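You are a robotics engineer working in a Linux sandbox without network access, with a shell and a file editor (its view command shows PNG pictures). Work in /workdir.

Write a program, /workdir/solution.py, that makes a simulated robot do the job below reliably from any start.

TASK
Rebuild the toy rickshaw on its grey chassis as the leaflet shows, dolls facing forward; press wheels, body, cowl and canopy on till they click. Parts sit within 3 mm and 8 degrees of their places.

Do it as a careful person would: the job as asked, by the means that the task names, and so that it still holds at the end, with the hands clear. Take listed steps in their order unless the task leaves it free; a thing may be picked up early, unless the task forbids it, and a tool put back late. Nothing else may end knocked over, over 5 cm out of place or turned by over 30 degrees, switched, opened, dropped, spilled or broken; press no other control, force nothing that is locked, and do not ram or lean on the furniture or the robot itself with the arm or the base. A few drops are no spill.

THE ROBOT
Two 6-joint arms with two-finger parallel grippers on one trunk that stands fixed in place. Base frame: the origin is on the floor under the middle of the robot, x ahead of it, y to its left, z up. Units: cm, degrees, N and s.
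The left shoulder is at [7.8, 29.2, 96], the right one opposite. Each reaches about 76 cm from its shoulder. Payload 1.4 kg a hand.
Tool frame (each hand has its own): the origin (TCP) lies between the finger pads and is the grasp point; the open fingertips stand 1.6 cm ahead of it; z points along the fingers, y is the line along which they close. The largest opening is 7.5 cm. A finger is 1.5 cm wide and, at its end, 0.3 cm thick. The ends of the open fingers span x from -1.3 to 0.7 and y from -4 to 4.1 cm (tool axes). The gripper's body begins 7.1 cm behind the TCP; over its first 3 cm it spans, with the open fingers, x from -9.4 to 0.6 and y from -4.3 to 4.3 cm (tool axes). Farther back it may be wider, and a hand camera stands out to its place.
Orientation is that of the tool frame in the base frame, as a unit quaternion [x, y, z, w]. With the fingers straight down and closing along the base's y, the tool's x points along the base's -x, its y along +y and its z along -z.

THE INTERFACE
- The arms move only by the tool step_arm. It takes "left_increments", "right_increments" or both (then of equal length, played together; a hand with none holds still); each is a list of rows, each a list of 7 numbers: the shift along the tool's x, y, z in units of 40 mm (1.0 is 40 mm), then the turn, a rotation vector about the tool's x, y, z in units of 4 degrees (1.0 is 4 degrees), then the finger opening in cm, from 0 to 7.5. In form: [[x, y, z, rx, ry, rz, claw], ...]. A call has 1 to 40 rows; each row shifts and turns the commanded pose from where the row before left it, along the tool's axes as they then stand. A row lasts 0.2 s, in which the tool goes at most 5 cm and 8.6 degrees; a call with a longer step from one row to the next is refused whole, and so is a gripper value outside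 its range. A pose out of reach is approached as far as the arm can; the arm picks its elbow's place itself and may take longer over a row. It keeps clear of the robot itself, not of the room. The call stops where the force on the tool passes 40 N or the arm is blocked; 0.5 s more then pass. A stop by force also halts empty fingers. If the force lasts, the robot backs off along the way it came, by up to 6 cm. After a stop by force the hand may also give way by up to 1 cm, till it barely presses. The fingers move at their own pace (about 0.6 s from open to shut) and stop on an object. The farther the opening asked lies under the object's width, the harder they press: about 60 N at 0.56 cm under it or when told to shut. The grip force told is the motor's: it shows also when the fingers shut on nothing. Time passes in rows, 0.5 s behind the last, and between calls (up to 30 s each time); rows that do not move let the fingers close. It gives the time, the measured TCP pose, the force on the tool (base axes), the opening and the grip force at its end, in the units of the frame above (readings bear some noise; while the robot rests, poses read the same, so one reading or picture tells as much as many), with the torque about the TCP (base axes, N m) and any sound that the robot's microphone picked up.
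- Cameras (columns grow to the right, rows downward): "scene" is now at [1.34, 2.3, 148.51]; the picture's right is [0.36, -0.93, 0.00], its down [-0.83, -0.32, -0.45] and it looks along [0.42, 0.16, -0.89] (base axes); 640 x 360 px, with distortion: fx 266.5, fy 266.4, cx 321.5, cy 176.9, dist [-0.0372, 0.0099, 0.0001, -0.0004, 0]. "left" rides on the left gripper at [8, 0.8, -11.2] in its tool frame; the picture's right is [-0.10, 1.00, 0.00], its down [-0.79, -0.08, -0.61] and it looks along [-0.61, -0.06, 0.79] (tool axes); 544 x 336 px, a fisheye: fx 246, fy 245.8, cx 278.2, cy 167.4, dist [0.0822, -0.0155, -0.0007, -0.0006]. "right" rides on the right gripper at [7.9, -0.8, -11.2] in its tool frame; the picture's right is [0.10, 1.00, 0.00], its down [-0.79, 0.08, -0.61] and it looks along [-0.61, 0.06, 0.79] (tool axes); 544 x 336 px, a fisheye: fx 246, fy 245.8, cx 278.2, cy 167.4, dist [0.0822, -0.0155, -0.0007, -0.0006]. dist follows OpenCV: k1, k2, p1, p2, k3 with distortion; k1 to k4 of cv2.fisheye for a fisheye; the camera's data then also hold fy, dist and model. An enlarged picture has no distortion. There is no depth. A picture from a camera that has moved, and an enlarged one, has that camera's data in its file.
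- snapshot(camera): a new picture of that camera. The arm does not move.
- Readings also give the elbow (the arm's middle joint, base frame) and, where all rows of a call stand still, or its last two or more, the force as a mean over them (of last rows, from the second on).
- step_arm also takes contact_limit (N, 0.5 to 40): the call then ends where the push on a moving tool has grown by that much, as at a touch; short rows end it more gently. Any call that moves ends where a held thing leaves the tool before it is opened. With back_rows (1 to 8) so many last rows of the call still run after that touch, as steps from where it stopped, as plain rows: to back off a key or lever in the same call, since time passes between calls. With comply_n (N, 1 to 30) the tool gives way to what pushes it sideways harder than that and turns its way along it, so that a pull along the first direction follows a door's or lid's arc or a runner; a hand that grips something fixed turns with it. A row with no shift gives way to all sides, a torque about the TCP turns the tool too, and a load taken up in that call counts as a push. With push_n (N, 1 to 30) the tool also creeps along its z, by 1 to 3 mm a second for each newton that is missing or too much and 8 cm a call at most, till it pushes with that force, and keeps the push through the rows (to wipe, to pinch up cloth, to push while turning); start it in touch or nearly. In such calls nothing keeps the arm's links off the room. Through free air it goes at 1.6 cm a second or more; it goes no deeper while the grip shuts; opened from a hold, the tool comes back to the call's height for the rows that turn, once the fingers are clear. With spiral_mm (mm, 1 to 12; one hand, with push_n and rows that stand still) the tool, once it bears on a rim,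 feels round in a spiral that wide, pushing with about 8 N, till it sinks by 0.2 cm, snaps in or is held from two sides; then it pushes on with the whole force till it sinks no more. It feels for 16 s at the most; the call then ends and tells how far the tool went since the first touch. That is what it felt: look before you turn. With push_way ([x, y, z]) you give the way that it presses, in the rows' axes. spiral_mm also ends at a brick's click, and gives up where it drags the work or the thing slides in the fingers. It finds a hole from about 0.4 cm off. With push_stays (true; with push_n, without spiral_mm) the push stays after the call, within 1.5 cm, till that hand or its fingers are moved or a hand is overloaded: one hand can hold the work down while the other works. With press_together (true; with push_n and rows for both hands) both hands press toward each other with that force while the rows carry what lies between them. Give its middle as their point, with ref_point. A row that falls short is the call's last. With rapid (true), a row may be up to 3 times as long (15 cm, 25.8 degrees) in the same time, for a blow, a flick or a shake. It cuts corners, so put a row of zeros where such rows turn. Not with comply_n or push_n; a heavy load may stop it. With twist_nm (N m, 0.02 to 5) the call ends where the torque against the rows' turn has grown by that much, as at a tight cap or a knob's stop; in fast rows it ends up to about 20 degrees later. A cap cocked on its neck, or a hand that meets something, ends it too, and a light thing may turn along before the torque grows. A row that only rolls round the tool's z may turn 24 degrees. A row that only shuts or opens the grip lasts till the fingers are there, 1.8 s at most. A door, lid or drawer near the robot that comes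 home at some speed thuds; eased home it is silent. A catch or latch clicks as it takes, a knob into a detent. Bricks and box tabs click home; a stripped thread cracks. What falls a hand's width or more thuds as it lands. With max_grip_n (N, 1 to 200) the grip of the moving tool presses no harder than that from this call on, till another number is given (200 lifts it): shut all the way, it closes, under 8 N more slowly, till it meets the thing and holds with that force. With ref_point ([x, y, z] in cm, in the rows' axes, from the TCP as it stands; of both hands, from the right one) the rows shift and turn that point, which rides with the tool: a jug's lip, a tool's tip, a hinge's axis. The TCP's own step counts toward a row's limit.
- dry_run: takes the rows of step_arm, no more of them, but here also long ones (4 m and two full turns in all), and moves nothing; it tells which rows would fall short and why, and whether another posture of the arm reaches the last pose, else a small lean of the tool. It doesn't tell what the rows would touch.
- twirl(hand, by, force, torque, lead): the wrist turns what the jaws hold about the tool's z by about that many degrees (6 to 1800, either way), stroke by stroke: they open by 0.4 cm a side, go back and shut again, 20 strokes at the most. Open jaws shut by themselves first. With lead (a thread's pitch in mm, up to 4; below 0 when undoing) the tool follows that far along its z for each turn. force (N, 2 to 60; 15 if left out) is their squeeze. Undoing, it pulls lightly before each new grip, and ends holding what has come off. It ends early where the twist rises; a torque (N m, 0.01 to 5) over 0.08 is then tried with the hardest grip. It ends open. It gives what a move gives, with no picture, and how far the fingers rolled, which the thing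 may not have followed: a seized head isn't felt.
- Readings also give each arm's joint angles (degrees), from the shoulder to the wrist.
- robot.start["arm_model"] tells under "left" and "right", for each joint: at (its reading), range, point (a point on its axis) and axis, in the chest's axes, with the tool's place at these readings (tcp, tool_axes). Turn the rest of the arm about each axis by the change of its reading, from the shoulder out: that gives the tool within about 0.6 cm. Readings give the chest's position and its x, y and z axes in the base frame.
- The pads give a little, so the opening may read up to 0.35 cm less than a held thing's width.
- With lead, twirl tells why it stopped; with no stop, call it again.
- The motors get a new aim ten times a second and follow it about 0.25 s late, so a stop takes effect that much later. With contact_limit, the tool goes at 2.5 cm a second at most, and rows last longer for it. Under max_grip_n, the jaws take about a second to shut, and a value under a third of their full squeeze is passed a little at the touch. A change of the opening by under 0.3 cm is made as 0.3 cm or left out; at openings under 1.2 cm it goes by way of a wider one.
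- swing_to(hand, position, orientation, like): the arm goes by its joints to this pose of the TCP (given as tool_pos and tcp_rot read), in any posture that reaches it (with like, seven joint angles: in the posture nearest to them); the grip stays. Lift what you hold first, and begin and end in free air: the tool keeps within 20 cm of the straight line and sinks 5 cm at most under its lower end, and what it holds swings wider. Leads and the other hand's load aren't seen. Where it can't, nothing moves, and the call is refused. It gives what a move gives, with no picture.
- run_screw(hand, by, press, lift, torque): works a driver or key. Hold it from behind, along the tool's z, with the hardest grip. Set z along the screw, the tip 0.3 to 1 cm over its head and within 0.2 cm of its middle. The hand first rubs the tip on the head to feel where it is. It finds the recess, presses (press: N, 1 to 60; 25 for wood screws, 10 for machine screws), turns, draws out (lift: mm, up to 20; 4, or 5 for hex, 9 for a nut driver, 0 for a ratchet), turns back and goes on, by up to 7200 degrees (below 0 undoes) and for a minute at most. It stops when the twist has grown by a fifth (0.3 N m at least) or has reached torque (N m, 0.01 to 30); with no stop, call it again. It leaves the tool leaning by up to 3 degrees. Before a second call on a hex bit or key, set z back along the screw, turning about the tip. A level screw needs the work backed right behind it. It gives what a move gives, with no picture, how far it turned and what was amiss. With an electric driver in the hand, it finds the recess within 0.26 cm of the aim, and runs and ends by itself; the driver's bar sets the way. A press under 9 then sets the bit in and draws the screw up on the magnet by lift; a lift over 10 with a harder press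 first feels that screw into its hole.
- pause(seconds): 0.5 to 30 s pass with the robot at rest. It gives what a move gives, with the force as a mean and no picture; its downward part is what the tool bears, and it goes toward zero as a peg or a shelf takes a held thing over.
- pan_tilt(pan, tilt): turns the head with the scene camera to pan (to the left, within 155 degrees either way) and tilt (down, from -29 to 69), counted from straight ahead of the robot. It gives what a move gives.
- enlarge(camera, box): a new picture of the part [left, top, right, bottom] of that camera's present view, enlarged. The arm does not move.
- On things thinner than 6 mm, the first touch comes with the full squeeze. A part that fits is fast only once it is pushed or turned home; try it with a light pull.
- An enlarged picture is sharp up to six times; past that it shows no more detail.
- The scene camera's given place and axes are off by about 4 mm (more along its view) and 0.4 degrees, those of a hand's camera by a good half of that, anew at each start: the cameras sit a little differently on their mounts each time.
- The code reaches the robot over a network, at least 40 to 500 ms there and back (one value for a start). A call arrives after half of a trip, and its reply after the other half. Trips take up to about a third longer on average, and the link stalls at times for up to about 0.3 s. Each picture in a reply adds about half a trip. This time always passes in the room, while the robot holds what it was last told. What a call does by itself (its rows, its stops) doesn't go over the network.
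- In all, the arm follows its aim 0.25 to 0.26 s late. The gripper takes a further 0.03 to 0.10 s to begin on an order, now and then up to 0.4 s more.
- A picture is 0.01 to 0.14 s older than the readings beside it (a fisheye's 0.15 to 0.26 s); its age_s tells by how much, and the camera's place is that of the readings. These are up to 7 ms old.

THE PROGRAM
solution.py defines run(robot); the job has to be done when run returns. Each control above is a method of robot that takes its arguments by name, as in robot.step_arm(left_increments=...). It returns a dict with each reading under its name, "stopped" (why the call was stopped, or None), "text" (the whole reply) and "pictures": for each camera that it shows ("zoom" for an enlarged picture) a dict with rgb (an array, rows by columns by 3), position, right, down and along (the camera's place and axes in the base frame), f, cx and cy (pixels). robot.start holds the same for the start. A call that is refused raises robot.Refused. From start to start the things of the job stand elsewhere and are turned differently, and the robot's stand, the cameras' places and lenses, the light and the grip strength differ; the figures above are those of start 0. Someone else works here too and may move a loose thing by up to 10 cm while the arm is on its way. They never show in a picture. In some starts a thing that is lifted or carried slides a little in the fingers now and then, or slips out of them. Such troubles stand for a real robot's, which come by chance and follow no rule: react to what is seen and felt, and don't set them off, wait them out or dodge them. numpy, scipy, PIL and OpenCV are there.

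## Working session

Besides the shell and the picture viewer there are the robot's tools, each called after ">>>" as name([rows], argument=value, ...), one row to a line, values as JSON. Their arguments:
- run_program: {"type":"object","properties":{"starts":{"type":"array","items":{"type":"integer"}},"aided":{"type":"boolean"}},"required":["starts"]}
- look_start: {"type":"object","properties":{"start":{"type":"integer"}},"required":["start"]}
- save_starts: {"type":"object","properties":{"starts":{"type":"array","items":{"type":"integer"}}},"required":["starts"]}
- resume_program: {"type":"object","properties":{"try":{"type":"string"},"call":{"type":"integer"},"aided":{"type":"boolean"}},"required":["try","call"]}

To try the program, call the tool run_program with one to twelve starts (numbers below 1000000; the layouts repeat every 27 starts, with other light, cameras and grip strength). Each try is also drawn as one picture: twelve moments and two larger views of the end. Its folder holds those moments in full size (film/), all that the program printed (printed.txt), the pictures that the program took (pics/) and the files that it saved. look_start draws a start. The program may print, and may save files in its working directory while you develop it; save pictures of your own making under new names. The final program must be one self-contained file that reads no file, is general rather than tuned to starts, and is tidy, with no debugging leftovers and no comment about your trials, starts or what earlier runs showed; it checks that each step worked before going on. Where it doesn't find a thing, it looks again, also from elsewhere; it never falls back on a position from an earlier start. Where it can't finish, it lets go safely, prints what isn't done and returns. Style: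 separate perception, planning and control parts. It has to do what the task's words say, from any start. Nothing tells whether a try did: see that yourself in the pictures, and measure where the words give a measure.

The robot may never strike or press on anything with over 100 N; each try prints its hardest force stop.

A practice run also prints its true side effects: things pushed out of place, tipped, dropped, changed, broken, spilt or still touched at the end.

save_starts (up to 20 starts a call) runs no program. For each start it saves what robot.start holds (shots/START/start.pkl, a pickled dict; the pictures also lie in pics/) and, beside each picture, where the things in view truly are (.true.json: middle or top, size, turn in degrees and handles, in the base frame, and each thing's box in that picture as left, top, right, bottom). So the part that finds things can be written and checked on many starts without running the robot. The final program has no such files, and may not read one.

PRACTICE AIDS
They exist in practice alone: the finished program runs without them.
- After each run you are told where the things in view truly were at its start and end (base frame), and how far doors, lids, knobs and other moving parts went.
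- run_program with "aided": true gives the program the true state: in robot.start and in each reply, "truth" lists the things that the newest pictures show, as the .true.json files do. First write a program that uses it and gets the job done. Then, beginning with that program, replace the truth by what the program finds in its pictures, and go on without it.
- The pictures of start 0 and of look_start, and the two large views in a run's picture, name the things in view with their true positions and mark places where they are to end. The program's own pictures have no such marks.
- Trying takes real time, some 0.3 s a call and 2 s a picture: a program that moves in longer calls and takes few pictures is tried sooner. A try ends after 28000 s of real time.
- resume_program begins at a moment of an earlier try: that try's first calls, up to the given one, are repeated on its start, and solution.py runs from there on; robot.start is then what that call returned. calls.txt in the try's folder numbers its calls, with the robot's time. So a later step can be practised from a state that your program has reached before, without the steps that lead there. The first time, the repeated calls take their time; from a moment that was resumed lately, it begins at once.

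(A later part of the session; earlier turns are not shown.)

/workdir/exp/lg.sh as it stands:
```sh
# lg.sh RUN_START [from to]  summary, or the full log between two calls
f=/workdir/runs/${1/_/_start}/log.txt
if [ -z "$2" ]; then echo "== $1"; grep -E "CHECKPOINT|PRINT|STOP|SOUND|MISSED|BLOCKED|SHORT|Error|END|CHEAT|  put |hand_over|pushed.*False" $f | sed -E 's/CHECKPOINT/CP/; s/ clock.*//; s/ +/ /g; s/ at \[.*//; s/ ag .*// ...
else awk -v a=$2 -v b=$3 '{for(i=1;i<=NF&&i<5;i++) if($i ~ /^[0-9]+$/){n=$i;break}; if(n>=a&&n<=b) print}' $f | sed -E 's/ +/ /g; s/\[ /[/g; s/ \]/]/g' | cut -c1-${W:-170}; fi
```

```bash
cd /workdir; cat src/job.py
```

```text
import functools
from collections import Counter
import numpy as np
from geo import *
from scout import *

DECK = 1.2
BODY_AT, COWL_AT, CANOPY_AT = shift(3.52, 0, DECK), shift(12.01, 0, DECK), shift(6.33, 0, DECK + 2.7)
WHEELS_AT = [shift(x, side * y, 0.7) @ turn("x", -90 * side) for x, y in ((2.82, 2.56), (14.73, 0.42)) for side in (1, -1)]
BODY_VIA = np.array([shift(0, y, z) @ turn("x", roll) for y, z, roll in ((0.3, 1.5, 0), (0.3, 1.25, 7), (-0.15, 1.25, 7), (-0.3, 0.98, 0))])
MOUNTS = dict(  # for each part in the leaflet's order, what makes up its Seat
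    body=("chassis", BODY_AT, (1.35, 0.8), True, 0, BODY_VIA),
    cowl=("chassis", COWL_AT, (0.8,), True),
    seat=("chassis", shift(8.89, 0, DECK), (0.73,), False),
    bench=("chassis", BODY_AT @ shift(-1.24, 0, 0.9), (2.3, 0.6), False, 0.2),
    handlebar=("chassis", COWL_AT @ shift(-0.9, 0, 2.68), (0.98,), False),
    driver=("seat", shift(z=1.99), (0.8,), False, 0.25),
    passenger=("bench", shift(z=1.3), (0.8,), False, 0.3),
    canopy=("chassis", CANOPY_AT, (2.3, 0.43), True, -0.25, (), (-3.2, 0, 4), (-2, 0, 5.61)),
    suitcase=("chassis", CANOPY_AT @ shift(-1.75, 0, 5.61), (0.8,), False))
UNSTEADY = "handlebar", "driver", "passenger"  # the parts that a jolt may move
BAR_ENDS = np.array([(0, y, 1.51) for y in (-1.45, 1.45)])
BAR_LEANINGS = np.array([  # how the handlebar can hang in its hole
    turn("z", azimuth) @ shift(-0.2, 0, 0.021 * tilt - 1) @ turn("y", tilt) @ shift(z=0.9) @ turn("z", spin - azimuth)
    for tilt in (12, 25, 38) for azimuth in range(0, 360, 45) for spin in (-30, 0, 30)])
PARTS = dict(chassis=CHASSIS, body=BODY, cowl=COWL, seat=SEAT, bench=BENCH, handlebar=HANDLEBAR, driver=DRIVER,
             passenger=PASSENGER, canopy=CANOPY, suitcase=SUITCASE)


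class Job:
    """Builds the rickshaw in the leaflet's order."""

    def __init__(self, robot):
        self.rig = rig = Rig(robot)
        self.eyes = Eyes(rig)
        self.worker = Worker(rig, self.eyes)
        self.parts = {name: Thing(rig, name, shape) for name, shape in PARTS.items()}
        self.wheels = [Thing(rig, "wheel", WHEEL) for _ in WHEELS_AT]
        self.chassis = self.parts["chassis"]
        self.scout = Scout(rig, self.eyes, self.worker)
        self.stationed = False
        self.pieces = {}  # the parts that have clicked on the chassis, with their poses on it
        self.seated = set()  # the parts that were last brought to their seats

    def steps_left(self, possible=True):
        """What is still to do, in its order: a label, a method and its arguments.
        It is not possible to mount what the canopy covers, nor a wheel on a laden vehicle."""
        covered = list(MOUNTS)[:list(MOUNTS).index("canopy")] if possible and self.is_mounted("canopy") else []
        steps = [("look around", self.look_around)] * (self.rig.site is None)
        for n, at in enumerate([] if covered or possible and self.chassis.members[1:] else WHEELS_AT):
            steps += [(f"mount wheel {n + 1}", self.mount_wheel, at)] * all(norm((at - local)[:3, 3]) > 0.1 for local in self.pieces.values())
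        steps += [("stand the chassis on its wheels", self.station)] * (not self.is_standing())
        for name in MOUNTS:
            if self.is_askew(name):
                steps.append((f"straighten the {name}", self.straighten, self.parts[name]))
            elif not (self.is_mounted(name) or name in covered):
                steps.append((f"mount the {name}", self.mount, name))
        return steps

    def is_standing(self):
        return self.stationed and not self.chassis.holder and self.chassis.pose[2, 2] > 0.95

    def seat_of(self, name):
        carrier, *rest = MOUNTS[name]
        return Seat(self.parts[carrier], *rest)

    def is_mounted(self, name):
        thing, seat = self.parts[name], self.seat_of(name)
        return thing in self.pieces if seat.clicks else seat.holds(thing)

    def is_askew(self, name):
        return name == "handlebar" and self.seat_of(name).bears(self.parts[name]) and not self.is_mounted(name)

    def run(self):
        tries, smooth = Counter(), True
        while self.steps_left() and tries[self.steps_left()[0][0]] < 7:
            label = self.steps_left()[0][0]
            tries[label] += 1
            smooth = self.attempt(label, smooth, tries[label])
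        self.finish()

    def attempt(self, label, smooth, count):
        """Does the next step, after a new look if the last one went wrong; tells whether this one went well."""
        try:
            if self.rig.pops and self.pieces and self.chassis.found:
                self.recount()
            if not smooth and self.rig.site is not None:
                thorough, self.rig.disturbed = self.rig.disturbed or count in (3, 5), False
                self.review()
                self.scout.search(thorough)
                self.stationed &= count != 4 or norm((self.chassis.middle - self.rig.site[:3, 3])[:2]) < 6
            for _, action, *arguments in self.steps_left()[:1]:
                action(*arguments)
            self.rig.cramps = 0
            return True
        except Trouble as trouble:
            print(f"Trying to {label}: {trouble}")
            return False

    def finish(self):
        """Puts down what is still held, takes the hands away and tells how things stand."""
        left, worker = [label for label, *_ in self.steps_left(possible=False)], self.worker
        for action in (worker.set_aside, worker.let_down, None):
            for hand in self.rig.hands:
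                try:
                    if action is None:
                        worker.go(hand, worker.parking(hand))
                    elif hand.load:
                        action(hand.load)
                except Trouble as trouble:
                    print(f"Clearing the {hand.side} hand: {trouble}")
        print("Not done: " + ", ".join(left) if left else "The rickshaw is built.")

    def look_around(self):
        for hand in self.rig.hands:
            self.eyes.know_fingers(hand)
        self.scout.survey()
        self.choose_site()

    def choose_site(self):
        """Ranks the places for the vehicle, also by how many parts can be brought there without a new grasp."""
        places, costs = sites(self.rig, self.chassis)
        if not len(places):
            raise Trouble("there is no free place on the table")
        for name, (carrier, local, *_) in MOUNTS.items():
            thing = self.parts[name]
            if thing.found and thing.parent is self.rig.table and carrier == "chassis":
                seats = places @ shift(-7.5, 0, 1.05) @ local @ turn("z", np.arange(0, 360, 360 / thing.shape.alike))[:, None]
                costs = costs + carrying_costs(self.rig, thing, seats).min(0)
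        order = np.argsort(costs)[:60]
        self.rig.site = places[order[0]]
        return places[order], costs[order]

    def station(self):
        """Stands the vehicle on its wheels where both hands reach it."""
        places, costs = self.choose_site()
        rest = min((rest for rest, _ in self.chassis.shape.rests), key=lambda rest: -rest[2, 2])
        if not self.worker.lay(self.chassis, [(places @ rest, 2 * (costs - costs[0]))]):
            raise Trouble("the chassis can't be stood on its wheels")
        self.rig.site, self.stationed = pose(self.chassis.middle * [1, 1, 0] + self.rig.level * UP), True

    def merge(self, thing, seat):
        """A part that has clicked on is from now on a piece of the chassis."""
        self.pieces[thing], self.chassis.shape = seat.local, self.chassis.shape.joined(thing.shape, seat.local)
        self.rig.things.remove(thing)

    def recount(self):
        """Looks from some sides whether all pieces are still on the chassis; one that is not is a loose part again."""
        rig, eyes, chassis, sums = self.rig, self.eyes, self.chassis, np.zeros((len(self.pieces), 2))
        for hand in [hand for hand in rig.hands if hand is not chassis.holder] * 2:
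            picture = self.scout.peer(hand, chassis) and hand.picture(chassis.middle, 10)
            if picture and (eyes.take_in(picture, hand, chassis) or eyes.find_moved(
                    [(hand, picture)], chassis, turn("x", np.arange(-12, 13, 6)), spread(0.5, 3, pose(chassis.shape.middle)))):
                sums += [eyes.rate(picture, hand, piece.shape, chassis.pose @ local) for piece, local in self.pieces.items()]
        rig.pops, ratings = 0, (sums[:, 0] + 2) / (sums[:, 1] + 2)
        if ratings.min() < 0.5:
            piece = list(self.pieces)[ratings.argmin()]
            piece.place(chassis, self.pieces.pop(piece), spread(2, 20))
            piece.attach(rig.table)
            piece.found = False
            rig.things.append(piece)
            chassis.shape = functools.reduce(lambda whole, other: whole.joined(other.shape, self.pieces[other]), self.pieces, CHASSIS)
            raise Trouble(f"the {piece.name} has come off")

    def mount_wheel(self, local):
        rig, worker, chassis = self.rig, self.worker, self.chassis
        seat = Seat(chassis, local, (0.8,), True, 0.4 * (abs(local[1, 3]) < 1))
        loose = [wheel for wheel in self.wheels if wheel in rig.things]
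        wheel = min(loose, key=lambda wheel: (not wheel.holder, not wheel.found, norm(wheel.middle - rig.site[:3, 3])))
        presser = rig.other(chassis.holder) if chassis.holder else rig.hands[
            distances_out(rig, np.array([wheel.middle for wheel in loose])).sum(1).argmin()]
        holder = rig.other(presser)
        for _ in range(3):
            worker.fetch(chassis, lambda hand, grasps: holding_costs(grasps, local) + (0 if hand is holder else np.inf))
            worker.fetch(wheel, lambda hand, grasps: pressing_costs(grasps) + (0 if hand is presser else np.inf))
            if chassis.holder:
                break
        else:
            raise Trouble("the chassis and a wheel can't be held at once")
        options = []
        for spin in turn("z", np.arange(0, 360, 30) - heading(inv(wheel.local)[:3, 1])):
            holding, pressing = inv(local @ spin) @ inv(chassis.local), inv(wheel.local)
            gap = gap_between(hand_spheres(pressing, presser.width + 0.8), hand_spheres(holding, holder.width))
            clear = chassis.shape.gap(inv(local @ spin), hand_spheres(pressing, presser.width + TIGHT)) > -0.03
            found = clear and gap > 0.4 and meeting(rig, (holder, holding, holder.width), (presser, shift(z=1) @ pressing, presser.width), 45, 4)
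            if found:
                options.append((found[0] + penalty(gap, 1.2, 0.4) + 3 * (local @ spin @ pressing)[0, 1] ** 2, spin, found[1] @ holding))
        if not options:
            wheel.failures.append((presser, inv(wheel.local)))
            worker.set_aside(wheel)
            raise Trouble("the hands can't meet")
        _, spin, holding = min(options, key=lambda option: option[0])
        seat = seat._replace(local=local @ spin)
        worker.go(holder, holding, still=3)
        worker.may_have_slid(chassis)
        worker.check_hold(chassis)
        pops = rig.pops
        worker.insert(wheel, seat)
        rig.pops = pops
        self.merge(wheel, seat)

    def mount(self, name):
        worker, thing, seat = self.worker, self.parts[name], self.seat_of(name)
        for part in self.chassis.members[1:]:
            if part is not thing and self.seat_of(part.name).clicks:
                worker.set_aside(part)
        seats = [seat._replace(local=seat.local @ turn("z", spin)) for spin in (0, 180)[:thing.shape.alike]]
        if thing.shape.round and thing.found and not thing.holder:
            self.scout.face(thing)
        hand = worker.fetch(thing, lambda hand, grasps: np.min([mounting_costs(hand, thing, grasps, seat) for seat in seats], 0))
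        self.seated.discard(thing)
        seat = min(seats, key=lambda seat: mounting_costs(hand, thing, present_grasp(thing), seat)[0])
        worker.go(hand, seat.above(seat.depths[0] + 2.5) @ inv(thing.local), still=1)
        self.post_watcher(thing, seat)
        self.seated.add(thing)
        if seat.top is None:
            worker.insert(thing, seat)
        else:
            worker.drop_in(thing, seat)
            self.check_seat(self.parts["handlebar"], [self.rig.other(hand)])
            worker.press_on(hand, thing, seat)
        if seat.clicks:
            self.merge(thing, seat)
        else:
            thing.loosen(spread(0.1, 2, pose(thing.shape.middle)))
            self.rig.belief.tell(seat.carrier, thing, seat.local, (0.04, 0.04, 0.02), (0.7, 0.7, 60))
        if len(self.chassis.members) > 1:
            self.check_seat(self.parts["handlebar"] if seat.clicks else thing, self.rig.hands)

    def straighten(self, thing):
        self.worker.straighten(thing, self.seat_of(thing.name), BAR_ENDS)
        self.check_seat(thing, self.rig.hands)

    def post_watcher(self, thing, seat):
        """Has the free hand look at the seat of a held part, and measures both."""
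        hand, depths = thing.holder, seat.depths
        tools = seat.pose @ pose(np.outer([0, depths[0] + 1.6], UP)) @ inv(thing.local)
        points = apply(seat.above(depths[-1]), thing.shape.corners[::1 + len(thing.shape.corners) // 16])
        screens = [(hand.tool.shape, shift(z=depths[-1]) @ tools[0]), *((part.shape, part.pose) for part in self.chassis.members)]
        self.worker.watch(hand, tools, apply(seat.pose, 0.8 * UP), points, screens)
        self.worker.may_have_slid(thing)
        self.worker.check_hold(thing)
        if not any(self.eyes.measure(who, self.chassis.members, self.chassis.middle, 10)[0] for who in (self.rig.other(hand), hand)):
            self.chassis.found = False
            raise Trouble("the chassis is not where it was")

    def views_of(self, thing, hands):
        """The pictures that some hands take of a part's seat, as far as the vehicle is not missed in them."""
        views = [(hand, hand.picture(*self.seat_of(thing.name).in_sight(thing))) for hand in hands]
        return [(hand, picture) for hand, picture in views if self.eyes.take_in(picture, hand, self.chassis) is not False]

    def verify(self, part, views, spins):
        """Whether a loose part is at its seat; None if the views don't show it."""
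        part.loosen(spread(0.02, (0.5, 0.5, 7 if spins else 1)))
        seen = self.eyes.verify(views, part, spread(0.3, (5, 5, 35 if spins else 5), pose(part.shape.middle)))
        part.found &= seen is not False
        return seen

    def check_seat(self, thing, roamers):
        """Sees whether a loose part sits as it should, and whether the unsteady ones have kept their places.
        If it is hidden, some hands may roam to see it."""
        others = [part for part in self.chassis.members if part.name in UNSTEADY and part is not thing]
        views = self.views_of(thing, self.rig.hands)
        seen = self.verify(thing, views, thing.name in UNSTEADY)
        for part in others:
            self.verify(part, views, part.name == "handlebar")
        for hand in [hand for hand in roamers if hand.load is None] * 2:
            if seen is None and self.scout.peer(hand, thing):
                seen = self.verify(thing, self.views_of(thing, [hand]), thing.name == "handlebar")
        for part in (thing, *others):
            if not (self.is_mounted(part.name) or self.is_askew(part.name)):
                raise Trouble(f"the {part.name} does not sit right")

    def review(self):
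        """Looks from other sides whether parts that went missing at their seats are in them after all, or lean there."""
        for name in MOUNTS if self.is_standing() and self.chassis.found else ():
            thing, seat = self.parts[name], self.seat_of(name)
            if thing.found or thing not in self.seated or seat.clicks or not seat.carrier.found:
                continue
            thing.place(seat.carrier, seat.local, spread(0.04, (0.7, 0.7, 5)))
            thing.found = True
            views = self.views_of(thing, [hand for hand in self.rig.hands if self.scout.peer(hand, thing)])
            thing.found = bool(self.verify(thing, views, name in UNSTEADY))
            if name == "handlebar" and views and not (self.is_mounted(name) or self.is_askew(name)):
                thing.place(seat.carrier, seat.local, spread(0.04, 0.7))
                thing.found = self.eyes.find_moved(views, thing, BAR_LEANINGS, spread(0.12, (7, 7, 12)))


def holding_costs(grasps, wheel_at):
    """How well grasps of the chassis suit the pressing on of a wheel."""
    tools, costs = grasps.pose, np.full(len(grasps.pose), np.inf)
    fit = np.flatnonzero((np.abs(tools[:, 2, 2]) > 0.8) & (np.abs(tools[:, 1, 1]) > 0.95))
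    spheres = hand_spheres(tools[fit], grasps.width[fit])
    gaps = np.min([WHEEL.gap(wheel_at @ shift(z=height), spheres) for height in (0, 1, 2, 3)], 0)
    axle = apply(inv(tools[fit]), wheel_at[:3, 3])
    costs[fit] = penalty(gaps, 0.8, 0.25) + 2 * penalty(-norm(axle - UP), -2, -4.5) + 2 * (axle[:, 0] < 0) + 12 * (1 - np.abs(tools[fit, 2, 2]))
    return costs


def pressing_costs(grasps):
    """How well grasps of a wheel suit pressing it on: from the spokes' side, with the fingers short of its back."""
    clear = lowest(hand_spheres(grasps.pose, grasps.width)) > 0.02
    return np.where(clear & (lean(grasps.pose) < 50), (lean(grasps.pose) / 22) ** 2, np.inf)


def carrying_costs(rig, thing, seats):
    """What it costs, beyond the cheapest grasp, to bring a thing straight from where it lies to each seat."""
    grasps, totals, least = grasps_of(thing.shape), [], np.inf
    for hand in rig.hands:
        costs = visit_costs(hand, thing.shape, grasps, thing.pose[None])[0] + grasps.cost
        best = np.argsort(costs)[:40]
        tools = seats[..., None, :, :] @ grasps.pose[best]
        totals.append((costs[best] + reach_cost(hand, tools, shift(z=3) @ tools, tools @ shift(z=-3.5))).min(-1))
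        least = min(least, costs.min())
    return np.minimum(np.min(totals, 0) - least, Ways.PUT) if np.isfinite(least) else np.zeros(seats.shape[:-2])


def mounting_costs(hand, thing, grasps, seat):
    """How well grasps suit bringing a part down on its seat."""
    tools = seat.pose @ grasps.pose
    costs = reach_cost(hand, tools, shift(z=seat.depths[0] + 1.6) @ tools, tools @ shift(z=-3.5))
    costs = np.where(lean(tools) < 80, costs + (lean(tools) / (45 if not seat.clicks else 25 if seat.top else 12)) ** 2, np.inf)
    if seat.top is not None:
        astride = (grasps.width > 5) & (np.abs(grasps.pose[:, 1, 1]) > 0.95) & (lean(tools) < 45)
        later = (seat.pose @ pose(point, grasps.pose[:, :3, :3]) @ shift(*-FINGERTIP) for point in (seat.flank, seat.top + 3 * UP))
        costs = np.where(astride, costs + reach_cost(hand, *later), np.inf)
    return Room(hand, [thing], alone=True).crowding(costs, tools, grasps.width)
```

```bash
cd /workdir; cat src/steps.py
```

```text
from collections import namedtuple
import numpy as np
from geo import *
from rig import *
from plan import *
from eyes import *

UNREAD_GIVE = 0.05  # cm by which two hands that push on each other yield for each newton, unknown to their motors
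UNREAD_STRAIN = 0.08  # the share of a wrist's strain that bends it unknown to its motors
MOST_STRAIN = 10.8  # cm that a command may lie beyond the tool
YIELDING = 0.05  # cm by which a pressing hand gives way in one step for each newton from the side
NOSE_DOWN = turn("y", 2.1)  # how a part is held to be let go over its seat, so that its front hardly falls


class Seat(namedtuple("Seat", "carrier local depths clicks lead via flank top", defaults=[0, (), None, None])):
    """A part's place on another thing. It goes in along its own -z and may touch at the given depths before home.
    Down to the last of them it is led so far ahead along the carrier's x, to pass clear of what stands behind it.
    Where the fit is too tight to be hit, it is edged in to the last depth by way of some poses,
    or it is let go there, nudged at its flank till it sinks in, and pressed on its top."""

    @property
    def pose(self):
        return self.carrier.pose @ self.local

    def above(self, height, aside=(0, 0), led=True):
        return self.carrier.pose @ shift(self.lead * led) @ self.local @ shift(*aside, height)

    def in_sight(self, thing):
        """The point and the radius of a picture that shows a part on its way in."""
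        return apply(self.pose, thing.shape.middle * [1, 1, 0.5] + 0.5 * UP), max(thing.shape.reach + 1.5, 5)

    def offset(self, thing):
        """By how many cm and degrees a thing is off this place."""
        nearest = thing.shape.nearest_alike(self.pose, thing.pose)
        return norm(apply(nearest, thing.shape.middle) - thing.middle), angle_between(nearest, thing.pose)

    def spin(self, thing):
        """By how many degrees a thing is turned about this place's axis."""
        return wrap(heading((inv(self.pose) @ thing.pose)[:3, 0]), 360 / thing.shape.alike)

    def bears(self, thing):
        """Whether a thing stands in this place, however it is turned about its axis."""
        upright = angle_to(self.pose[:3, 2], thing.pose[:3, 2]) < 5.5
        return thing.found and thing.parent is self.carrier and self.offset(thing)[0] < 0.24 and upright

    def holds(self, thing):
        return self.bears(thing) and self.offset(thing)[1] < 5.5


class Worker:
    """What the hands can do with a thing."""

    def __init__(self, rig, eyes):
        self.rig, self.eyes = rig, eyes

    def go(self, hand, goal, still=0, together=False):
        """Moves a hand through the room. Unless they work together, the other one makes way if it has to."""
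        width, room, mate = max(hand.width, hand.claw), Room(hand), self.rig.other(hand)
        arrived = arm_spheres(hand, goal, hand.solve(goal)[0], width, room.load)
        hindered = min(gap_between(arrived, room.mate), 9 if mate.load is None else mate.load.shape.gap(mate.load.pose, arrived, 9)) < self.rig.berth - 0.5
        for berth in (self.rig.berth, 9):
            route = Room(hand).route(goal, width, berth) if together or not hindered else None
            if route is None and not together:
                self.make_way(mate, arrived)
                route = Room(hand).route(goal, width, berth)
            route = route or Room(hand).route(goal, width, 3)
            if route is None:
                self.get_free(hand)
                route = Room(hand).route(goal, width, 1.5, 0.6)
            if route is None:
                raise Trouble(f"the {hand.side} hand has no free way")
            if not hand.move(*route, cm=3 if hand.load else 4, still=still):
                return
        self.rig.disturbed = True
        raise Trouble(f"the {hand.side} hand was stopped on its way")

    def get_free(self, hand):
        """Eases a hand out of a tight place."""
        way = Room(hand).way_out(hand.width)
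        if way:
            hand.move(*way, cm=1)

    def make_way(self, hand, spheres):
        self.get_free(hand)
        outward = np.sign(hand.chain.base[1]) * hand.chain.signs[0]
        room = Room(hand)
        goals = [hand.chain.pose(room.raised(hand.joints + [outward * swing, 0, 0, 0, 0, 0], height))
                 for swing in (15, 30, 45) for height in (1, 6, 14)]
        for goal in [*(goals if hand.load else []), self.parking(hand), *goals]:
            own = arm_spheres(hand, goal, hand.solve(goal)[0], hand.width, room.load)
            if gap_between(own, spheres) > self.rig.berth and room.gaps(goal, hand.width, room.load) > 1.5:
                route = room.route(goal, hand.width) or room.route(goal, hand.width, 3)
                if route:
                    hand.move(*route)
                    return

    def parking(self, hand):
        x, y, _ = hand.chain.base
        return shift(x + 20, y + 5 * np.sign(y), self.rig.level + 24) @ turn("y", 180)

    def view(self, hand, point, wish, distances=(18, 23, 29, 36, 44), keep_off=None):
        """Brings a hand's camera to where it sees a point, clear also of some spheres; tells whether it could."""
        room, later = Room(hand), Room(hand)
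        if keep_off is not None:
            later.mate = np.vstack([later.mate, keep_off])
        for berth in (self.rig.berth, 3.5):
            for goal, _ in zip(viewpoints(hand, point, wish, distances, later, berth), range(4)):
                route = room.route(goal, max(hand.width, hand.claw), berth)
                if route and not hand.move(*route, still=3):
                    return True
        return False

    def watch(self, hand, tools, point, points, screens):
        """Has the other hand look at a point from across the sight of one that is to work there at some poses,
        and so that screens hide few of some points."""
        own = unit((point - apply(tools[0], hand.camera.local[:3, 3])) * [1, 1, 0])
        self.view(self.rig.other(hand), point, lambda sights: 5 * ((sights @ own) ** 2 + sights[:, 2] ** 2) + 6 * hidden(points, sights, screens),
                  keep_off=np.vstack(arm_spheres(hand, tools, hand.solve(tools)[0], hand.width + SPARE, hand.load_spheres())))

    def rise(self, hand, height=11):
        """Lifts a hand that is down among the things."""
        room = Room(hand)
        lack = height - room.heights(hand.tool.pose, hand.width)
        if lack > 1:
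            hand.move(*(room.route(hand.chain.pose(room.raised(hand.joints, lack)), hand.width, 1.5) or [hand.tool.pose]))

    def back_off(self, hand, distance=3.5):
        hand.move(hand.tool.pose @ shift(z=-distance), cm=1.5, still=3)

    def hover(self, thing, step):
        """The grasp, drawn back till the fingers are well clear of the thing."""
        backs = step.grasp @ pose(np.outer(-np.arange(3, 8.0), UP))
        clear = thing.shape.gap(np.eye(4), hand_spheres(backs, step.hand.claw)) > 1.2
        return backs[np.argmax(clear) if clear.any() else -1]

    def neighbours(self, thing, within):
        return [other for other in self.rig.things if other.found and other is not thing and not other.holder
                and other.shape.reach < 10 and norm(other.middle - thing.middle) < within]

    def take(self, thing, step):
        hand = step.hand
        thing.failures.append((hand, step.grasp))
        hand.claw = min(7.5, step.width + 2.4)
        self.go(hand, thing.pose @ self.hover(thing, step), still=3)
        radius = max(thing.shape.reach + 1.5, 5)
        seen = self.eyes.measure(hand, [thing, *self.neighbours(thing, radius + 1)], radius=radius)[0]
        if seen is False:
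            thing.failures.pop()
            thing.found = False
            raise Trouble(f"the {thing.name} is not where it was")
        goal = thing.pose @ step.grasp
        if not seen or hand.solve(goal)[1] < 1 or Room(hand, thing.members).gaps(goal, step.width + TIGHT, table=False) < -0.1:
            return
        self.close_in(thing, step)
        thing.attach(hand.tool)
        thing.loosen(spread((0.08, 0.12, 0.05), 2, step.grasp))
        self.know_pinch(thing, step)
        thing.failures.pop()
        hand.move(shift(z=2.5) @ hand.tool.pose, cm=1.2, still=3)
        self.check_hold(thing)

    def close_in(self, thing, step):
        """From hovering to a grip that has the width of the pinch."""
        hand = step.hand
        hand.claw = opening = Room(hand, thing.members, alone=True).opening(thing.pose @ step.grasp, step.width)
        hand.move(thing.pose @ step.grasp @ shift(z=-2), cm=2, still=3, contact_limit=10)
        self.eyes.measure(hand, [thing])
        goal = thing.pose @ step.grasp
        hand.creep(goal, 0.1, 5)
        if hand.miss(goal) < 0.35:
            hand.grip(0)
            hand.gripped = hand.width
            if abs(hand.width + PAD_GIVE - step.width) < 0.22:
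                return
            hand.grip(opening)
        self.back_off(hand, 4.5)
        thing.loosen(spread(0.4, 6, pose(thing.shape.middle)))
        thing.found = bool(thing.holder) or len(thing.failures) % 2 == 1
        raise Trouble(f"the {thing.name} was not gripped as planned")

    def know_pinch(self, thing, step):
        """The pads have centred the thing between them and turned it square."""
        now = inv(thing.local)
        miss = pose_twist(inv(step.grasp) @ now)
        square = step.grasp @ twist_pose(miss * [1, 0, 1, 0, 1, 0])
        if thing.shape.round:
            axial = pose(square[:3, 3], frame_along(UP, square[:3, 1]))
            self.rig.belief.tell(step.hand.tool, thing, inv(square) @ axial, (1, 0.04, 1), (1, 20, 20), axial)
        else:
            self.rig.belief.tell(step.hand.tool, thing, np.eye(4), (1, 0.04, 1), (1, 20, 1.5), square)

    def check_hold(self, thing):
        """Measures a thing in the hand; if it can't be made out there, it is put down to be sought anew."""
        picture = thing.holder.picture(thing.middle, thing.shape.reach + 1.5)
        seen = self.eyes.take_in(picture, thing.holder, thing)
        if seen is None:
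            thing.loosen(thing.play(0.3, 6))
        elif not seen and not self.eyes.find_swung(picture, thing):
            self.let_down(thing)
            raise Trouble(f"the {thing.name} was not held as it should be")

    def let_down(self, thing):
        """Lowers a thing over a free spot till it touches, however it is held, and lets go of it."""
        hand, heights = thing.holder, np.arange(2 * thing.shape.reach + 1, 0.2, -0.4)
        spot = dropping_spot(hand, thing)
        if spot is None:
            raise Trouble(f"there is no room for the {thing.name}")
        self.go(hand, shift(z=heights[0]) @ spot, still=3)
        for height in heights[1:]:
            if not hand.creep(shift(z=height) @ spot, 0.25, 2):
                break
        thing.attach(self.rig.table)
        thing.found = False
        hand.grip(hand.width + 1.5)
        self.back_off(hand, 6)

    def put(self, thing, step):
        hand = step.hand
        self.go(hand, shift(z=2.5) @ step.place @ inv(thing.local), still=3)
        self.may_have_slid(thing)
        self.check_hold(thing)
        goal = step.place @ inv(thing.local)
        if not hand.creep(shift(z=0.4) @ goal, 0.2, 2) and hand.miss(goal) > 0.65:
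            hand.move(shift(z=4) @ hand.tool.pose, cm=1.5)
            self.rig.disturbed = True
            raise Trouble(f"something lies where the {thing.name} was to be put")
        free = hand.force
        for _ in range(6):
            aim = hand.aim
            self.rig.drive({hand: hand.steps_to_aim(shift(z=-0.15) @ aim)})
            if (hand.force - free)[2] > 2:
                break
        self.release(thing, self.rig.table, aim)
        thing.loosen(spread((0.1, 0.1, 0.05), 2, thing.upright_frame()))
        if self.eyes.measure(hand, [thing])[0] is False:
            thing.found = False
            raise Trouble(f"the {thing.name} is not where it was put")

    def may_have_slid(self, thing):
        thing.loosen(thing.play(0.06, 1.5))

    def release(self, thing, onto, aim):
        hand = thing.holder
        self.rig.drive({hand: hand.steps_to_aim(aim)})
        thing.attach(onto)
        hand.grip(Room(hand, thing.members, alone=True).opening(hand.tool.pose, hand.width + PAD_GIVE))
        self.back_off(hand)

    def hand_over(self, thing, step):
        giver, taker = thing.holder, step.hand
        self.go(giver, step.place @ inv(thing.local), still=1)
        self.may_have_slid(thing)
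        self.check_hold(thing)
        taker.claw = min(7.5, step.width + 2.0)
        thing.failures.append((taker, step.grasp))
        self.go(taker, thing.pose @ self.hover(thing, step), still=3, together=True)
        for hand in (taker, giver):
            self.eyes.measure(hand, [thing, self.rig.other(hand).tool], radius=thing.shape.reach + 3)
        self.close_in(thing, step)
        thing.failures.pop()
        thing.attach(taker.tool)
        giver.grip(giver.width + 0.8)
        self.back_off(giver, 4.5)
        thing.loosen(spread(0.1, 2.5, step.grasp))
        self.check_hold(thing)

    def bring(self, thing, purpose):
        """Gets a thing into a hand, held as a purpose needs it."""
        for _ in range(10):
            if not thing.found:
                raise Trouble(f"the {thing.name} is not found")
            hands = [hand for hand in self.rig.hands if hand.load in (None, thing)]
            step = Ways(self.rig, thing, purpose, hands).next_step()
            if step is None:
                break
            if step.kind == "keep":
                return step.hand
            {"take": self.take, "put": self.put, "pass": self.hand_over}[step.kind](thing, step)
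        return None

    def lay(self, thing, choices):
        """Puts a thing down at the best of some places; tells whether there was a way.
        Each choice holds places at which the thing lies alike, and their costs."""
        places = np.concatenate([places for places, _ in choices])

        def costs(hand, grasps):
            return np.vstack([visit_costs(hand, thing.shape, grasps, places) + extra[:, None] for places, extra in choices])

        hand = self.bring(thing, lambda hand, grasps: costs(hand, grasps).min(0))
        if hand:
            held = present_grasp(thing)
            left = Room(hand, alone=True).crowding(costs(hand, held)[:, 0], places @ held.pose, held.width.repeat(len(places)))
            if np.isfinite(left.min()):
                self.put(thing, Step("put", hand, held.pose[0], held.width[0], places[left.argmin()]))
                return True
        return False

    def set_aside(self, thing):
        """Puts a thing down on a free spot away from where it is, in whichever steady way it can, and best upright."""
        choices = []
        for rest, steadiness in thing.shape.rests:
            places, costs = free_places(self.rig, thing, rest @ inv(thing.free_spin())) if steadiness >= 8 else ([], [])
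            if len(places):
                near = norm(apply(places, thing.shape.middle) - thing.middle) < 12
                choices.append((places, costs + 6 * near + penalty(steadiness, 18, 8) + 3 * (rest[2, 2] < 0.9)))
        if not (choices and self.lay(thing, choices)):
            raise Trouble(f"the {thing.name} can't be put aside")

    def hindrance(self, thing, purpose):
        """A thing in a hand, or a loose one nearby, without which there would be a way."""
        for hand in self.rig.hands:
            if hand.load not in (None, thing):
                return hand.load
        for other in sorted(self.neighbours(thing, 16), key=lambda other: norm(other.middle - thing.middle)):
            if other.parent is self.rig.table and other.members == [other] and other.shape.pinches:
                other.found = False
                step = Ways(self.rig, thing, purpose, self.rig.hands).next_step()
                other.found = True
                if step:
                    return other
        return None

    def fetch(self, thing, purpose):
        """Like `bring`, but what hinders is first put aside if there is no other way."""
        for _ in range(3):
            hand = self.bring(thing, purpose)
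            hindrance = None if hand else self.hindrance(thing, purpose)
            if hindrance is None:
                break
            self.set_aside(hindrance)
        if hand is None:
            thing.found = bool(thing.holder)
            raise Trouble(f"no grasp of the {thing.name} will do")
        return hand

    def look_at_seat(self, hand, thing, seat):
        """Measures a part at its seat with both cameras; tells whether one of them saw it, and the vehicle is there."""
        things = [*self.carriers(seat), thing]
        seen = [self.eyes.measure(who, things, *seat.in_sight(thing)) for who in (hand, self.rig.other(hand))]
        return any(each[-1] for each in seen) and not all(each[0] is False for each in seen)

    @staticmethod
    def carriers(seat):
        carrier = seat.carrier
        return [carrier.parent, carrier] if isinstance(carrier.parent, Thing) else [carrier]

    def line_up(self, thing, seat, aim):
        """From hovering over its seat, brings a thing to just short of its last touch, guided by both cameras.
        Tells whether it came there freely."""
        hand = thing.holder

        def look():
            if not self.look_at_seat(hand, thing, seat):
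                hand.move(seat.above(seat.depths[0] + 2.5) @ inv(thing.local), cm=1.5, still=3)
                thing.loosen(thing.play(0.6, 15))
                raise Trouble(f"the {thing.name} is not seen at its place")

        self.may_have_slid(thing)
        look()
        for depth in seat.depths:
            edgewise = len(seat.via) and depth == seat.depths[-1]
            if not (self.edge_in(thing, seat) if edgewise else hand.creep(seat.above(depth + 0.35, aim) @ inv(thing.local), 0.2, 2)):
                return False
            for _ in range(3):
                look()
                goal = seat.above(depth + 0.15, aim, depth > seat.depths[-1]) @ inv(thing.local)
                aside = norm(((goal - hand.tool.pose)[:3, 3] @ seat.pose[:3, :3])[:2])
                if not hand.creep(goal, 0.055):
                    return False
                if aside < 0.15:
                    break
        return True

    def edge_in(self, thing, seat):
        """Lets one side of a part in first and leans it on the vehicle, which gives way, till the other side follows."""
        hand, free = thing.holder, thing.holder.force
        stopped = hand.move(*(seat.pose @ seat.via @ inv(thing.local)), cm=0.12, degrees=1.5, still=2, contact_limit=14)
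        self.jostled(seat, 0.25)
        return not stopped and (hand.force - free)[2] < 4.5

    def jostled(self, seat, cm):
        """The vehicle may have been pushed by so much at a seat."""
        base = self.carriers(seat)[0]
        base.loosen(spread((cm, cm, 0.03), (0.3, 0.3, 0.6 + 5 * cm), inv(base.pose) @ seat.pose))

    def push_home(self, hand, grasp, seat, aim, misses):
        """Pushes along the seat's axis in small steps and eases off again; tells whether the part went home.
        The hand steers against the give of its arm, unless the other one holds the carrier: then that one does.
        Where the part bears on the rim is added to `misses`."""
        holder, rig, depth = seat.carrier.holder, self.rig, seat.depths[-1]
        axis, free, clicks, across = seat.pose[:3, 2], hand.force, rig.clicks, np.zeros(3)
        slack = {who: inv(who.tool.read) @ who.aim for who in (hand, holder) if who}
        anchor, home, push, strain, touches = holder and holder.tool.pose, False, 0, np.zeros(6), []
        height = (inv(seat.pose) @ hand.tool.pose @ inv(grasp))[2, 3]
        for _ in range(40):
            astray = pose_twist(inv(hand.tool.pose) @ seat.above(height, aim, led=False) @ grasp)
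            steering = 1.2 if across.any() else 0.65 * (not holder or push < 2 and height > depth - 0.2)
            advance = (0.3 if push > 8 else 0.2) / (1 + across @ across / 12)
            moves = {hand: hand.steps_to_aim(pose(YIELDING * across - advance * axis) @ hand.aim @ twist_pose(steering * astray))}
            if holder:
                lag = pose_twist(inv(holder.tool.pose) @ anchor) + UNREAD_STRAIN * strain
                moves[holder] = holder.steps_to_aim(holder.aim @ twist_pose(lag * (2 if push > 2.5 else 1)), 3)
            stopped = rig.drive(moves)
            push, (*aside, height) = (hand.force - free) @ axis, (inv(seat.pose) @ hand.tool.pose @ inv(grasp))[:3, 3]
            across = (hand.force - free - push * axis) * (seat.clicks and not holder and push > 3)
            if holder:
                height, strain = height + UNREAD_GIVE * push, pose_twist(inv(holder.tool.read @ slack[holder]) @ holder.aim)
            if push > 1.5 and height > depth - 0.25:
                touches.append(aside)
            deep = height < max(0.3, 0.5 * depth)
            home = rig.clicks > clicks if seat.clicks else deep and push > (3 if height < 0.08 else 9)
            if home or stopped or norm(strain[:3]) > MOST_STRAIN or push > (33 if deep else 12 if height < depth - 0.25 else 6.5):
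                break
        self.ease_off(slack, lambda: (hand.force - free) @ axis < 0)
        misses += touches[:1]
        return home

    def ease_off(self, slack, is_eased):
        """Takes the commanded poses of some hands back, by stages, to the slack that they have without a load."""
        ends = {hand: hand.tool.read @ rest for hand, rest in slack.items()}
        for stages in range(int(max(norm((hand.aim - end)[:3, 3]) for hand, end in ends.items()) / 2.5) + 1, 0, -1):
            self.rig.drive({hand: hand.steps_to_aim(blend(hand.aim, end, 1 / stages)) for hand, end in ends.items()})
            if is_eased():
                break

    def withdraw(self, thing, seat):
        entered = (inv(seat.pose) @ thing.pose)[2, 3] < seat.depths[-1] + 0.1
        way = [seat.above(seat.depths[-1] + 0.6, led=False), seat.above(seat.depths[0] + 0.9)]
        thing.holder.move(*(way[0 if entered else 1:] @ inv(thing.local)), cm=1, still=3)
        self.jostled(seat, 0.1)

    def insert(self, thing, seat):
        """Brings a held thing into its seat and lets go of it."""
        hand, rig, misses = thing.holder, self.rig, []
        self.go(hand, seat.above(seat.depths[0] + 1.6) @ inv(thing.local), still=3, together=True)
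        clicks, pops, cramps = rig.clicks, rig.pops, rig.cramps

        def has_clicked():
            """Only against the other hand can the part itself be pulled off again."""
            return rig.clicks - clicks > (rig.pops - pops) * bool(seat.carrier.holder)

        for _ in range(8):
            aim = likeliest_aim(misses)
            home = self.line_up(thing, seat, aim) and self.push_home(hand, inv(thing.local), seat, aim, misses)
            if has_clicked() if seat.clicks else home:
                self.release(thing, seat.carrier, hand.aim)
                self.jostled(seat, 0.08)
                if seat.clicks and not has_clicked():
                    thing.attach(rig.table)
                    thing.found = False
                    raise Trouble(f"the {thing.name} came off again")
                return
            self.withdraw(thing, seat)
            if hand.solve(seat.above(0) @ inv(thing.local))[1] < 1:
                raise Trouble(f"the place of the {thing.name} has moved out of reach")
            if rig.cramps > cramps and not seat.carrier.holder:
                raise Trouble("the arms are too near each other")
        thing.failures.append((hand, inv(thing.local)))
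        raise Trouble(f"the {thing.name} does not go home")

    def drop_in(self, thing, seat):
        """Lets a part go on the rim of its seat and nudges it with the open fingers till it sinks in."""
        hand, feet = thing.holder, thing.shape.corners[thing.shape.corners[:, 2] < 0.01]
        self.go(hand, seat.above(seat.depths[0] + 1.6) @ inv(thing.local), still=3, together=True)
        if not self.line_up(thing, seat._replace(local=seat.local @ NOSE_DOWN), (0.4 * seat.lead, 0)):
            self.withdraw(thing, seat)
            raise Trouble(f"the {thing.name} meets something on its way down")
        flanking, width = pose(seat.flank, inv(thing.local)[:3, :3]) @ shift(z=-1), hand.width
        thing.attach(seat.carrier)
        hand.grip(width + 1.3)
        for nudge in (0.1, 0.15, 0.2, 0.25, None):
            thing.loosen(spread(0.2, (4, 3, 1)))
            self.jostled(seat, 0.03)
            thing.found = self.look_at_seat(hand, thing, seat)
            off = inv(seat.pose) @ thing.pose
            sunk, roll = apply(off, feet)[:, 2].max() < 0.44, np.degrees(off[2, 1])
            if sunk or abs(roll) < 1.3 or not (thing.found and nudge):
                break
            level = seat.pose @ shift(y=apply(off, seat.flank)[1])
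            hand.move(level @ flanking, cm=0.7, still=1)
            hand.move(level @ shift(y=np.sign(roll) * ((hand.width - width) / 2 + nudge)) @ flanking, cm=0.1, still=1)
            hand.move(level @ flanking, cm=0.3, still=2)
        hand.move(shift(z=4) @ hand.tool.pose, cm=1.2, still=3)
        if not (thing.found and sunk and norm(off[:2, 3]) < 0.27):
            raise Trouble(f"the {thing.name} does not sink into its place")

    def press_on(self, hand, thing, seat):
        """Presses a part that lies in its seat home with the fingertips."""
        tips = pose(axes=(inv(seat.pose) @ hand.tool.pose)[:3, :3]) @ shift(*-FINGERTIP)
        top = Seat(seat.carrier, seat.local @ pose(seat.top), (1.0,), True)
        hand.grip(3)
        hand.move(top.above(1.6) @ tips, cm=1.5, still=3)
        home = hand.creep(top.above(0.7) @ tips, 0.15) and self.push_home(hand, tips, top, (0, 0), [])
        hand.move(top.above(3) @ tips, cm=0.7, still=3)
        self.jostled(seat, 0.3)
        if not home:
            thing.loosen(spread(0.1, 1))
            raise Trouble(f"the {thing.name} does not click")

    def straighten(self, thing, seat, ends):
        """Turns a thing that stands askew in its seat, by pushing on one of its ends with the shut fingertips."""
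        spin = seat.spin(thing)
        ways = -np.radians(spin) * np.cross(UP, ends) @ thing.pose[:3, :3].T
        options = [(*poke(hand, thing, end, way), hand, way) for hand in self.rig.hands if hand.load is None
                   for end, way in zip(apply(thing.pose, ends), ways)]
        cost, tool, hand, way = min(options, key=lambda option: option[0])
        if not np.isfinite(cost):
            raise Trouble(f"the {thing.name} can't be reached")
        start, hand.claw, pushed = inv(seat.pose) @ tool, 0, 0
        self.go(hand, tool @ shift(z=-4), still=1)
        screens = [(other.shape, other.pose) for other in seat.carrier.members if other is not thing] + [(hand.tool.shape, tool)]
        self.watch(hand, np.array([tool, tool @ shift(z=-4)]), thing.middle, apply(thing.pose, thing.shape.skin[::8, :3]), screens)
        self.look_at_seat(hand, thing, seat)
        free = hand.creep(seat.pose @ start @ shift(z=-1.5), 0.2) and self.look_at_seat(hand, thing, seat) and hand.creep(seat.pose @ start, 0.1)
        while free and pushed < 1 + 0.7 / norm(way):
            thing.loosen(spread(0.02, (0.5, 0.5, 5)))
            if not self.look_at_seat(hand, thing, seat) or seat.spin(thing) * np.sign(spin) < 2.5:
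                break
            pushed += 0.75 * seat.spin(thing) / spin
            hand.move(pose(pushed * way) @ seat.pose @ start, cm=0.1, still=2)
        hand.move(seat.pose @ start, cm=0.3, still=1)
        self.back_off(hand, 4)
```

```bash
cd /workdir; L=520 W=70 bash exp/lg.sh 045_57; W=200 bash exp/lg.sh 045_14 1180 1211 | head -70
```

```text
== 045_57

CP look_around call 0 | see 81 r block MISSED | see 144 r block MISSED
CP mount_wheel_1 call 145 | SOUND 191 snap
CP mount_wheel_2 call 197 | SOUND 238 snap
CP mount_wheel_3 call 246 | put 246 chassis right w 4.99 | SOUND 304 snap
CP mount_wheel_4 call 310 | pushed 349 False | SOUND 380 snap
CP stand_the_chassis_on_its_wheels call 387 | put 387 chassis right w 5.01 | put 410 chassis left w 5.03
CP mount_the_body call 419 | SOUND 467 snap
CP mount_the_cowl call 471 | put 483 cowl right w 2.37 | SOUND 546 snap
CP mount_the_seat call 550
CP mount_the_bench call 588
CP mount_the_handlebar call 632
CP mount_the_driver call 668 | put 687 driver right w 1.77
CP mount_the_passenger call 740 |!! 792  the passenger does not sit right
CP mount_the_passenger call 792 | see 813 r handlebar MISSED | see 825 l bench MISSED
CP mount_the_canopy call 843 | put 852 canopy right w 5.71 | see 878 r handlebar MISSED | see 909 l chassis MISSED | verify 913 handlebar MISSED 0.00/0 0.15/5 0.00/0 0.57/7 |!! 913  the handlebar does not sit right
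CP mount_the_handlebar call 913 | verify 918 handlebar MISSED 0.20/7 0.16/5 0.49/6 0.30/5 | see 927 l block MISSED | see 991 l chassis MISSED | put 1000 canopy left w 5.71 |!! 1010  no grasp of the handlebar will do
CP mount_the_handlebar call 1010 | verify 1015 handlebar MISSED 0.04/9 0.13/5 0.36/8 0.39/7 |!! 1087  the handlebar is not found
CP mount_the_handlebar call 1087 | verify 1091 handlebar MISSED 0.09/9 0.19/5 0.27/8 0.25/5 |!! 1161  no grasp of the handlebar will do
CP mount_the_handlebar call 1161 | verify 1166 handlebar MISSED 0.12/8 0.06/9 0.25/8 0.33/8 |!! 1238  the handlebar is not found
CP mount_the_handlebar call 1238 | verify 1242 handlebar MISSED 0.08/10 0.16/7 0.31/8 0.42/6 | see 1285 l block MISSED |!! 1328  the handlebar is not found
CP mount_the_handlebar call 1328 | verify 1332 handlebar MISSED 0.10/9 0.00/1 0.27/8 0.00/1 | see 1341 r block MISSED |!! 1405  the handlebar is not found |!! 1407 Not done: mount the handlebar, mount the canopy, mount the sui |END 1407 2333.1 850

 see 1180 l chassis ag 0.76 0.78 0.77 ext 57 sur 0.4 [-0. -0.01 0. -0.02 -0. 0.01]
 see 1180 r chassis ag 0.73 0.74 0.73 ext 54 sur 0.8 [0. -0.04 0.03 -0.03 0.03 -0.02]
 see 1180 r handlebar ag 0.96 ext 5 sur 0.6 [0.01 0.01 -0. -0.12 -0.1 -2.14]
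 see 1180 l handlebar ag 0.93 ext 5 sur 0.5 [-0. 0.01 0.01 0.11 -0.04 -0.14]
 verify 1180 handlebar True 0.93/5 0.96/5 0.96/5 0.93/5
 see 1180 l driver ag 0.91 ext 16 sur 0.6 [0.02 0.01 -0. -0.07 0.09 -0.36]
 see 1180 r driver ag 0.80 ext 4 sur 0.5 [-0. -0.01 0.01 0.14 -0.03 0.11]
 verify 1180 driver True 0.91/16 0.82/4 0.91/16 0.80/4
 verify 1180 passenger None 0.00/0 0.00/0
 SEATS 1180 sea 0.02/0 ben 0.02/0 han 0.03/0 dri 0.05/2 pas 0.07/3 sui 0.05/0 TRUE sea y1 ben y0 han y0 dri y0 pas y4 can y1 sui y1
X after 1180 sea y1 ben y0 han y0 dri y0 pas y4 can y1 sui y1
 view 1182 left True [45.72 20.65 88.76]
 see 1183 r chassis ag 0.72 0.74 0.73 ext 64 sur 1.8 [0.03 0.13 0.01 0.73 -0.12 0.26]
 see 1183 r handlebar ag 0.81 ext 4 sur 0.8 [0.01 0.01 -0.03 -0.11 0.14 -0.02]
 see 1184 l chassis ag 0.75 0.76 0.77 ext 57 sur 1.1 [0.03 -0.04 -0.05 -0.08 -0.09 0.01]
 see 1184 l handlebar ag 0.96 ext 4 sur 0.3 [-0. 0. 0. 0.1 0.04 -0.07]
 BAR 1184 True 14.9 tip [-2.5 4.13 3.22] sea y1 ben y0 han y0 dri y0 pas y4 can y1 sui y1
 see 1186 r chassis ag 0.74 0.74 0.77 ext 70 sur 1.1 [-0. 0.02 -0.07 0.08 -0.12 -0.04]
 see 1186 r handlebar ag 0.88 ext 3 sur 0.7 [0.01 0. -0.02 -0.1 0.04 -0.01]
 see 1187 l chassis ag 0.74 0.75 0.75 ext 56 sur 0.3 [0. 0. -0. 0. -0.01 -0.]
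 see 1187 l handlebar ag 0.97 ext 4 sur 0.3 [-0. 0. 0. 0.07 0.04 -0.03]
 BAR 1187 True 14.8 tip [-1.74 2.13 2.17] sea y1 ben y0 han y0 dri y0 pas y4 can y1 sui y1
 see 1191 r chassis ag 0.73 0.76 0.77 ext 68 sur 1.0 [0.03 0.02 -0.01 0.04 -0.12 -0.01]
 see 1191 r handlebar ag 0.96 ext 3 sur 0.5 [0. 0.01 -0.01 -0.18 -0.02 -0.42]
 see 1192 l chassis ag 0.75 0.74 0.74 ext 57 sur 0.5 [0. 0. -0. 0. -0.01 -0.]
 see 1192 l handlebar ag 0.96 ext 5 sur 0.3 [-0. 0. 0. 0.12 -0. -0.01]
 BAR 1192 True 14.4 tip [-1.19 0.82 1.33] sea y1 ben y0 han y0 dri y0 pas y4 can y1 sui y1
 see 1194 r chassis ag 0.75 0.76 0.76 ext 69 sur 0.8 [-0. -0.01 0.02 0. -0.01 -0.]
 see 1194 r handlebar ag 0.94 ext 3 sur 0.1 [0. -0. 0. -0.06 -0.04 0.27]
 see 1195 l chassis ag 0.73 0.78 0.74 ext 57 sur 0.5 [0. 0. -0. 0.01 -0. -0.]
 see 1195 l handlebar ag 0.95 ext 4 sur 0.3 [0. 0. 0. 0.13 0.04 -0.06]
 BAR 1195 True 14.5 tip [-0.97 1.07 1.47] sea y1 ben y0 han y0 dri y0 pas y4 can y1 sui y1
 see 1197 r chassis ag 0.72 0.72 0.72 ext 69 sur 0.8 [0. 0.01 -0.02 -0.01 -0.04 -0.02]
 see 1197 r handlebar MISSED ag 0.36 ext 2 sur 0.2 [-0. -0. 0. 0. 0. -0.]
 see 1198 l chassis ag 0.70 0.73 0.75 ext 55 sur 0.6 [-0. -0. -0. 0. -0. -0.]
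 see 1198 l handlebar ag 0.65 ext 4 sur 0.4 [-0.01 0. 0. -0.03 -0.04 -0.59]
 BAR 1198 True 13.9 tip [-0.51 1.07 1.39] sea y1 ben y0 han y-23 dri y0 pas y4 can y1 sui y1
 see 1200 r chassis ag 0.72 0.72 0.72 ext 69 sur 0.6 [-0.01 -0. 0.02 -0.02 0.01 0.02]
 see 1200 r handlebar MISSED ag 0.34 ext 3 sur 0.5 [0. 0. -0. -0. 0. -0.]
 see 1201 l chassis ag 0.69 0.73 0.73 ext 57 sur 0.5 [-0. 0. -0. 0. -0. 0.]
 see 1201 l handlebar ag 0.66 ext 4 sur 0.2 [-0. -0. 0. -0.01 -0.02 -0.38]
 BAR 1201 True 13.6 tip [-0.34 1.16 1.44] sea y1 ben y0 han y-31 dri y0 pas y4 can y1 sui y1
 see 1203 r chassis ag 0.69 0.74 0.73 ext 71 sur 1.0 [-0.01 0.03 -0.02 0.03 -0.05 -0.04]
 see 1203 r handlebar MISSED ag 0.32 ext 2 sur 0.3 [0. 0. -0. -0. 0. -0.]
 see 1204 l chassis ag 0.73 0.74 0.74 ext 58 sur 1.0 [-0.01 0. 0.01 0.02 0.01 0.01]
 see 1204 l handlebar ag 0.67 ext 4 sur 0.7 [-0.01 -0. 0. 0.06 -0.05 -2.88]
 BAR 1204 True 10.7 tip [-0.19 1.06 1.43] sea y1 ben y0 han y-40 dri y0 pas y4 can y1 sui y1
 see 1209 l chassis ag 0.73 0.77 0.76 ext 54 sur 0.7 [-0. 0.01 0.01 0.01 0.01 -0.02]
 see 1209 r chassis ag 0.71 0.74 0.74 ext 64 sur 1.1 [-0.01 -0.03 0.05 0.04 -0.02 -0.03]
 see 1209 l handlebar ag 0.90 ext 7 sur 4.7 [0.01 -0.01 -0.03 -1.34 0.45 -32.19]
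 see 1209 r handlebar ag 0.62 ext 5 sur 0.7 [0.01 -0.01 0.02 0.34 0.26 -0.68]
 verify 1209 handlebar True 0.90/7 0.56/4 0.87/7 0.58/4
 see 1209 r driver ag 0.91 ext 17 sur 0.5 [0. -0.01 -0. 0.16 0.03 0.58]
 see 1209 l driver ag 0.94 ext 16 sur 0.5 [0.01 0.01 -0. -0.04 -0.05 -0.38]
 verify 1209 driver True 0.92/16 0.91/17 0.91/17 0.94/16
 verify 1209 passenger None 0.00/0 0.00/0
 SEATS 1209 sea 0.02/0 ben 0.02/0 han 0.03/37 dri 0.06/1 pas 0.07/3 sui 0.05/0 TRUE sea y0 ben y0 han y-41 dri y0 pas y4 can y0 sui y0
X forced 1209 sea y0 ben y0 han y-41 dri y0 pas y4 can y0 sui y0
CHECKPOINT straighten_the_handlebar call 1209 clock 1516.4 cpu 286
PRINT 1209 Trying to straighten the handlebar: the handlebar can't be reached
X after 1209 sea y0 ben y0 han y-41 dri y0 pas y4 can y0 sui y0
CHECKPOINT straighten_the_handlebar call 1209 clock 1516.4 cpu 293
 COMPARE 1209 map [0.7 0.3 -0.] -0.1 handlebar [0. -0. -0.] y3 t1; leaflet [0.4 -0.7 0.] y-2 t0; tray [0.7 -0. -0.] y-1 t0; LOST
PRINT 1209 Trying to straighten the handlebar: the handlebar can't be reached
X after 1209 sea y0 ben y0 han y-41 dri y0 pas y4 can y0 sui y0
CHECKPOINT straighten_the_handlebar call 1209 clock 1516.4 cpu 302
 COMPARE 1209 map [0.7 0.3 -0.] -0.1 handlebar [0. -0. -0.] y3 t1; leaflet [0.4 -0.7 0.] y-2 t0; tray [0.7 -0. -0.] y-1 t0; LOST
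PRINT 1209 Trying to straighten the handlebar: the handlebar can't be reached
X after 1209 sea y0 ben y0 han y-41 dri y0 pas y4 can y0 sui y0
PRINT 1211 Not done: straighten the handlebar
```

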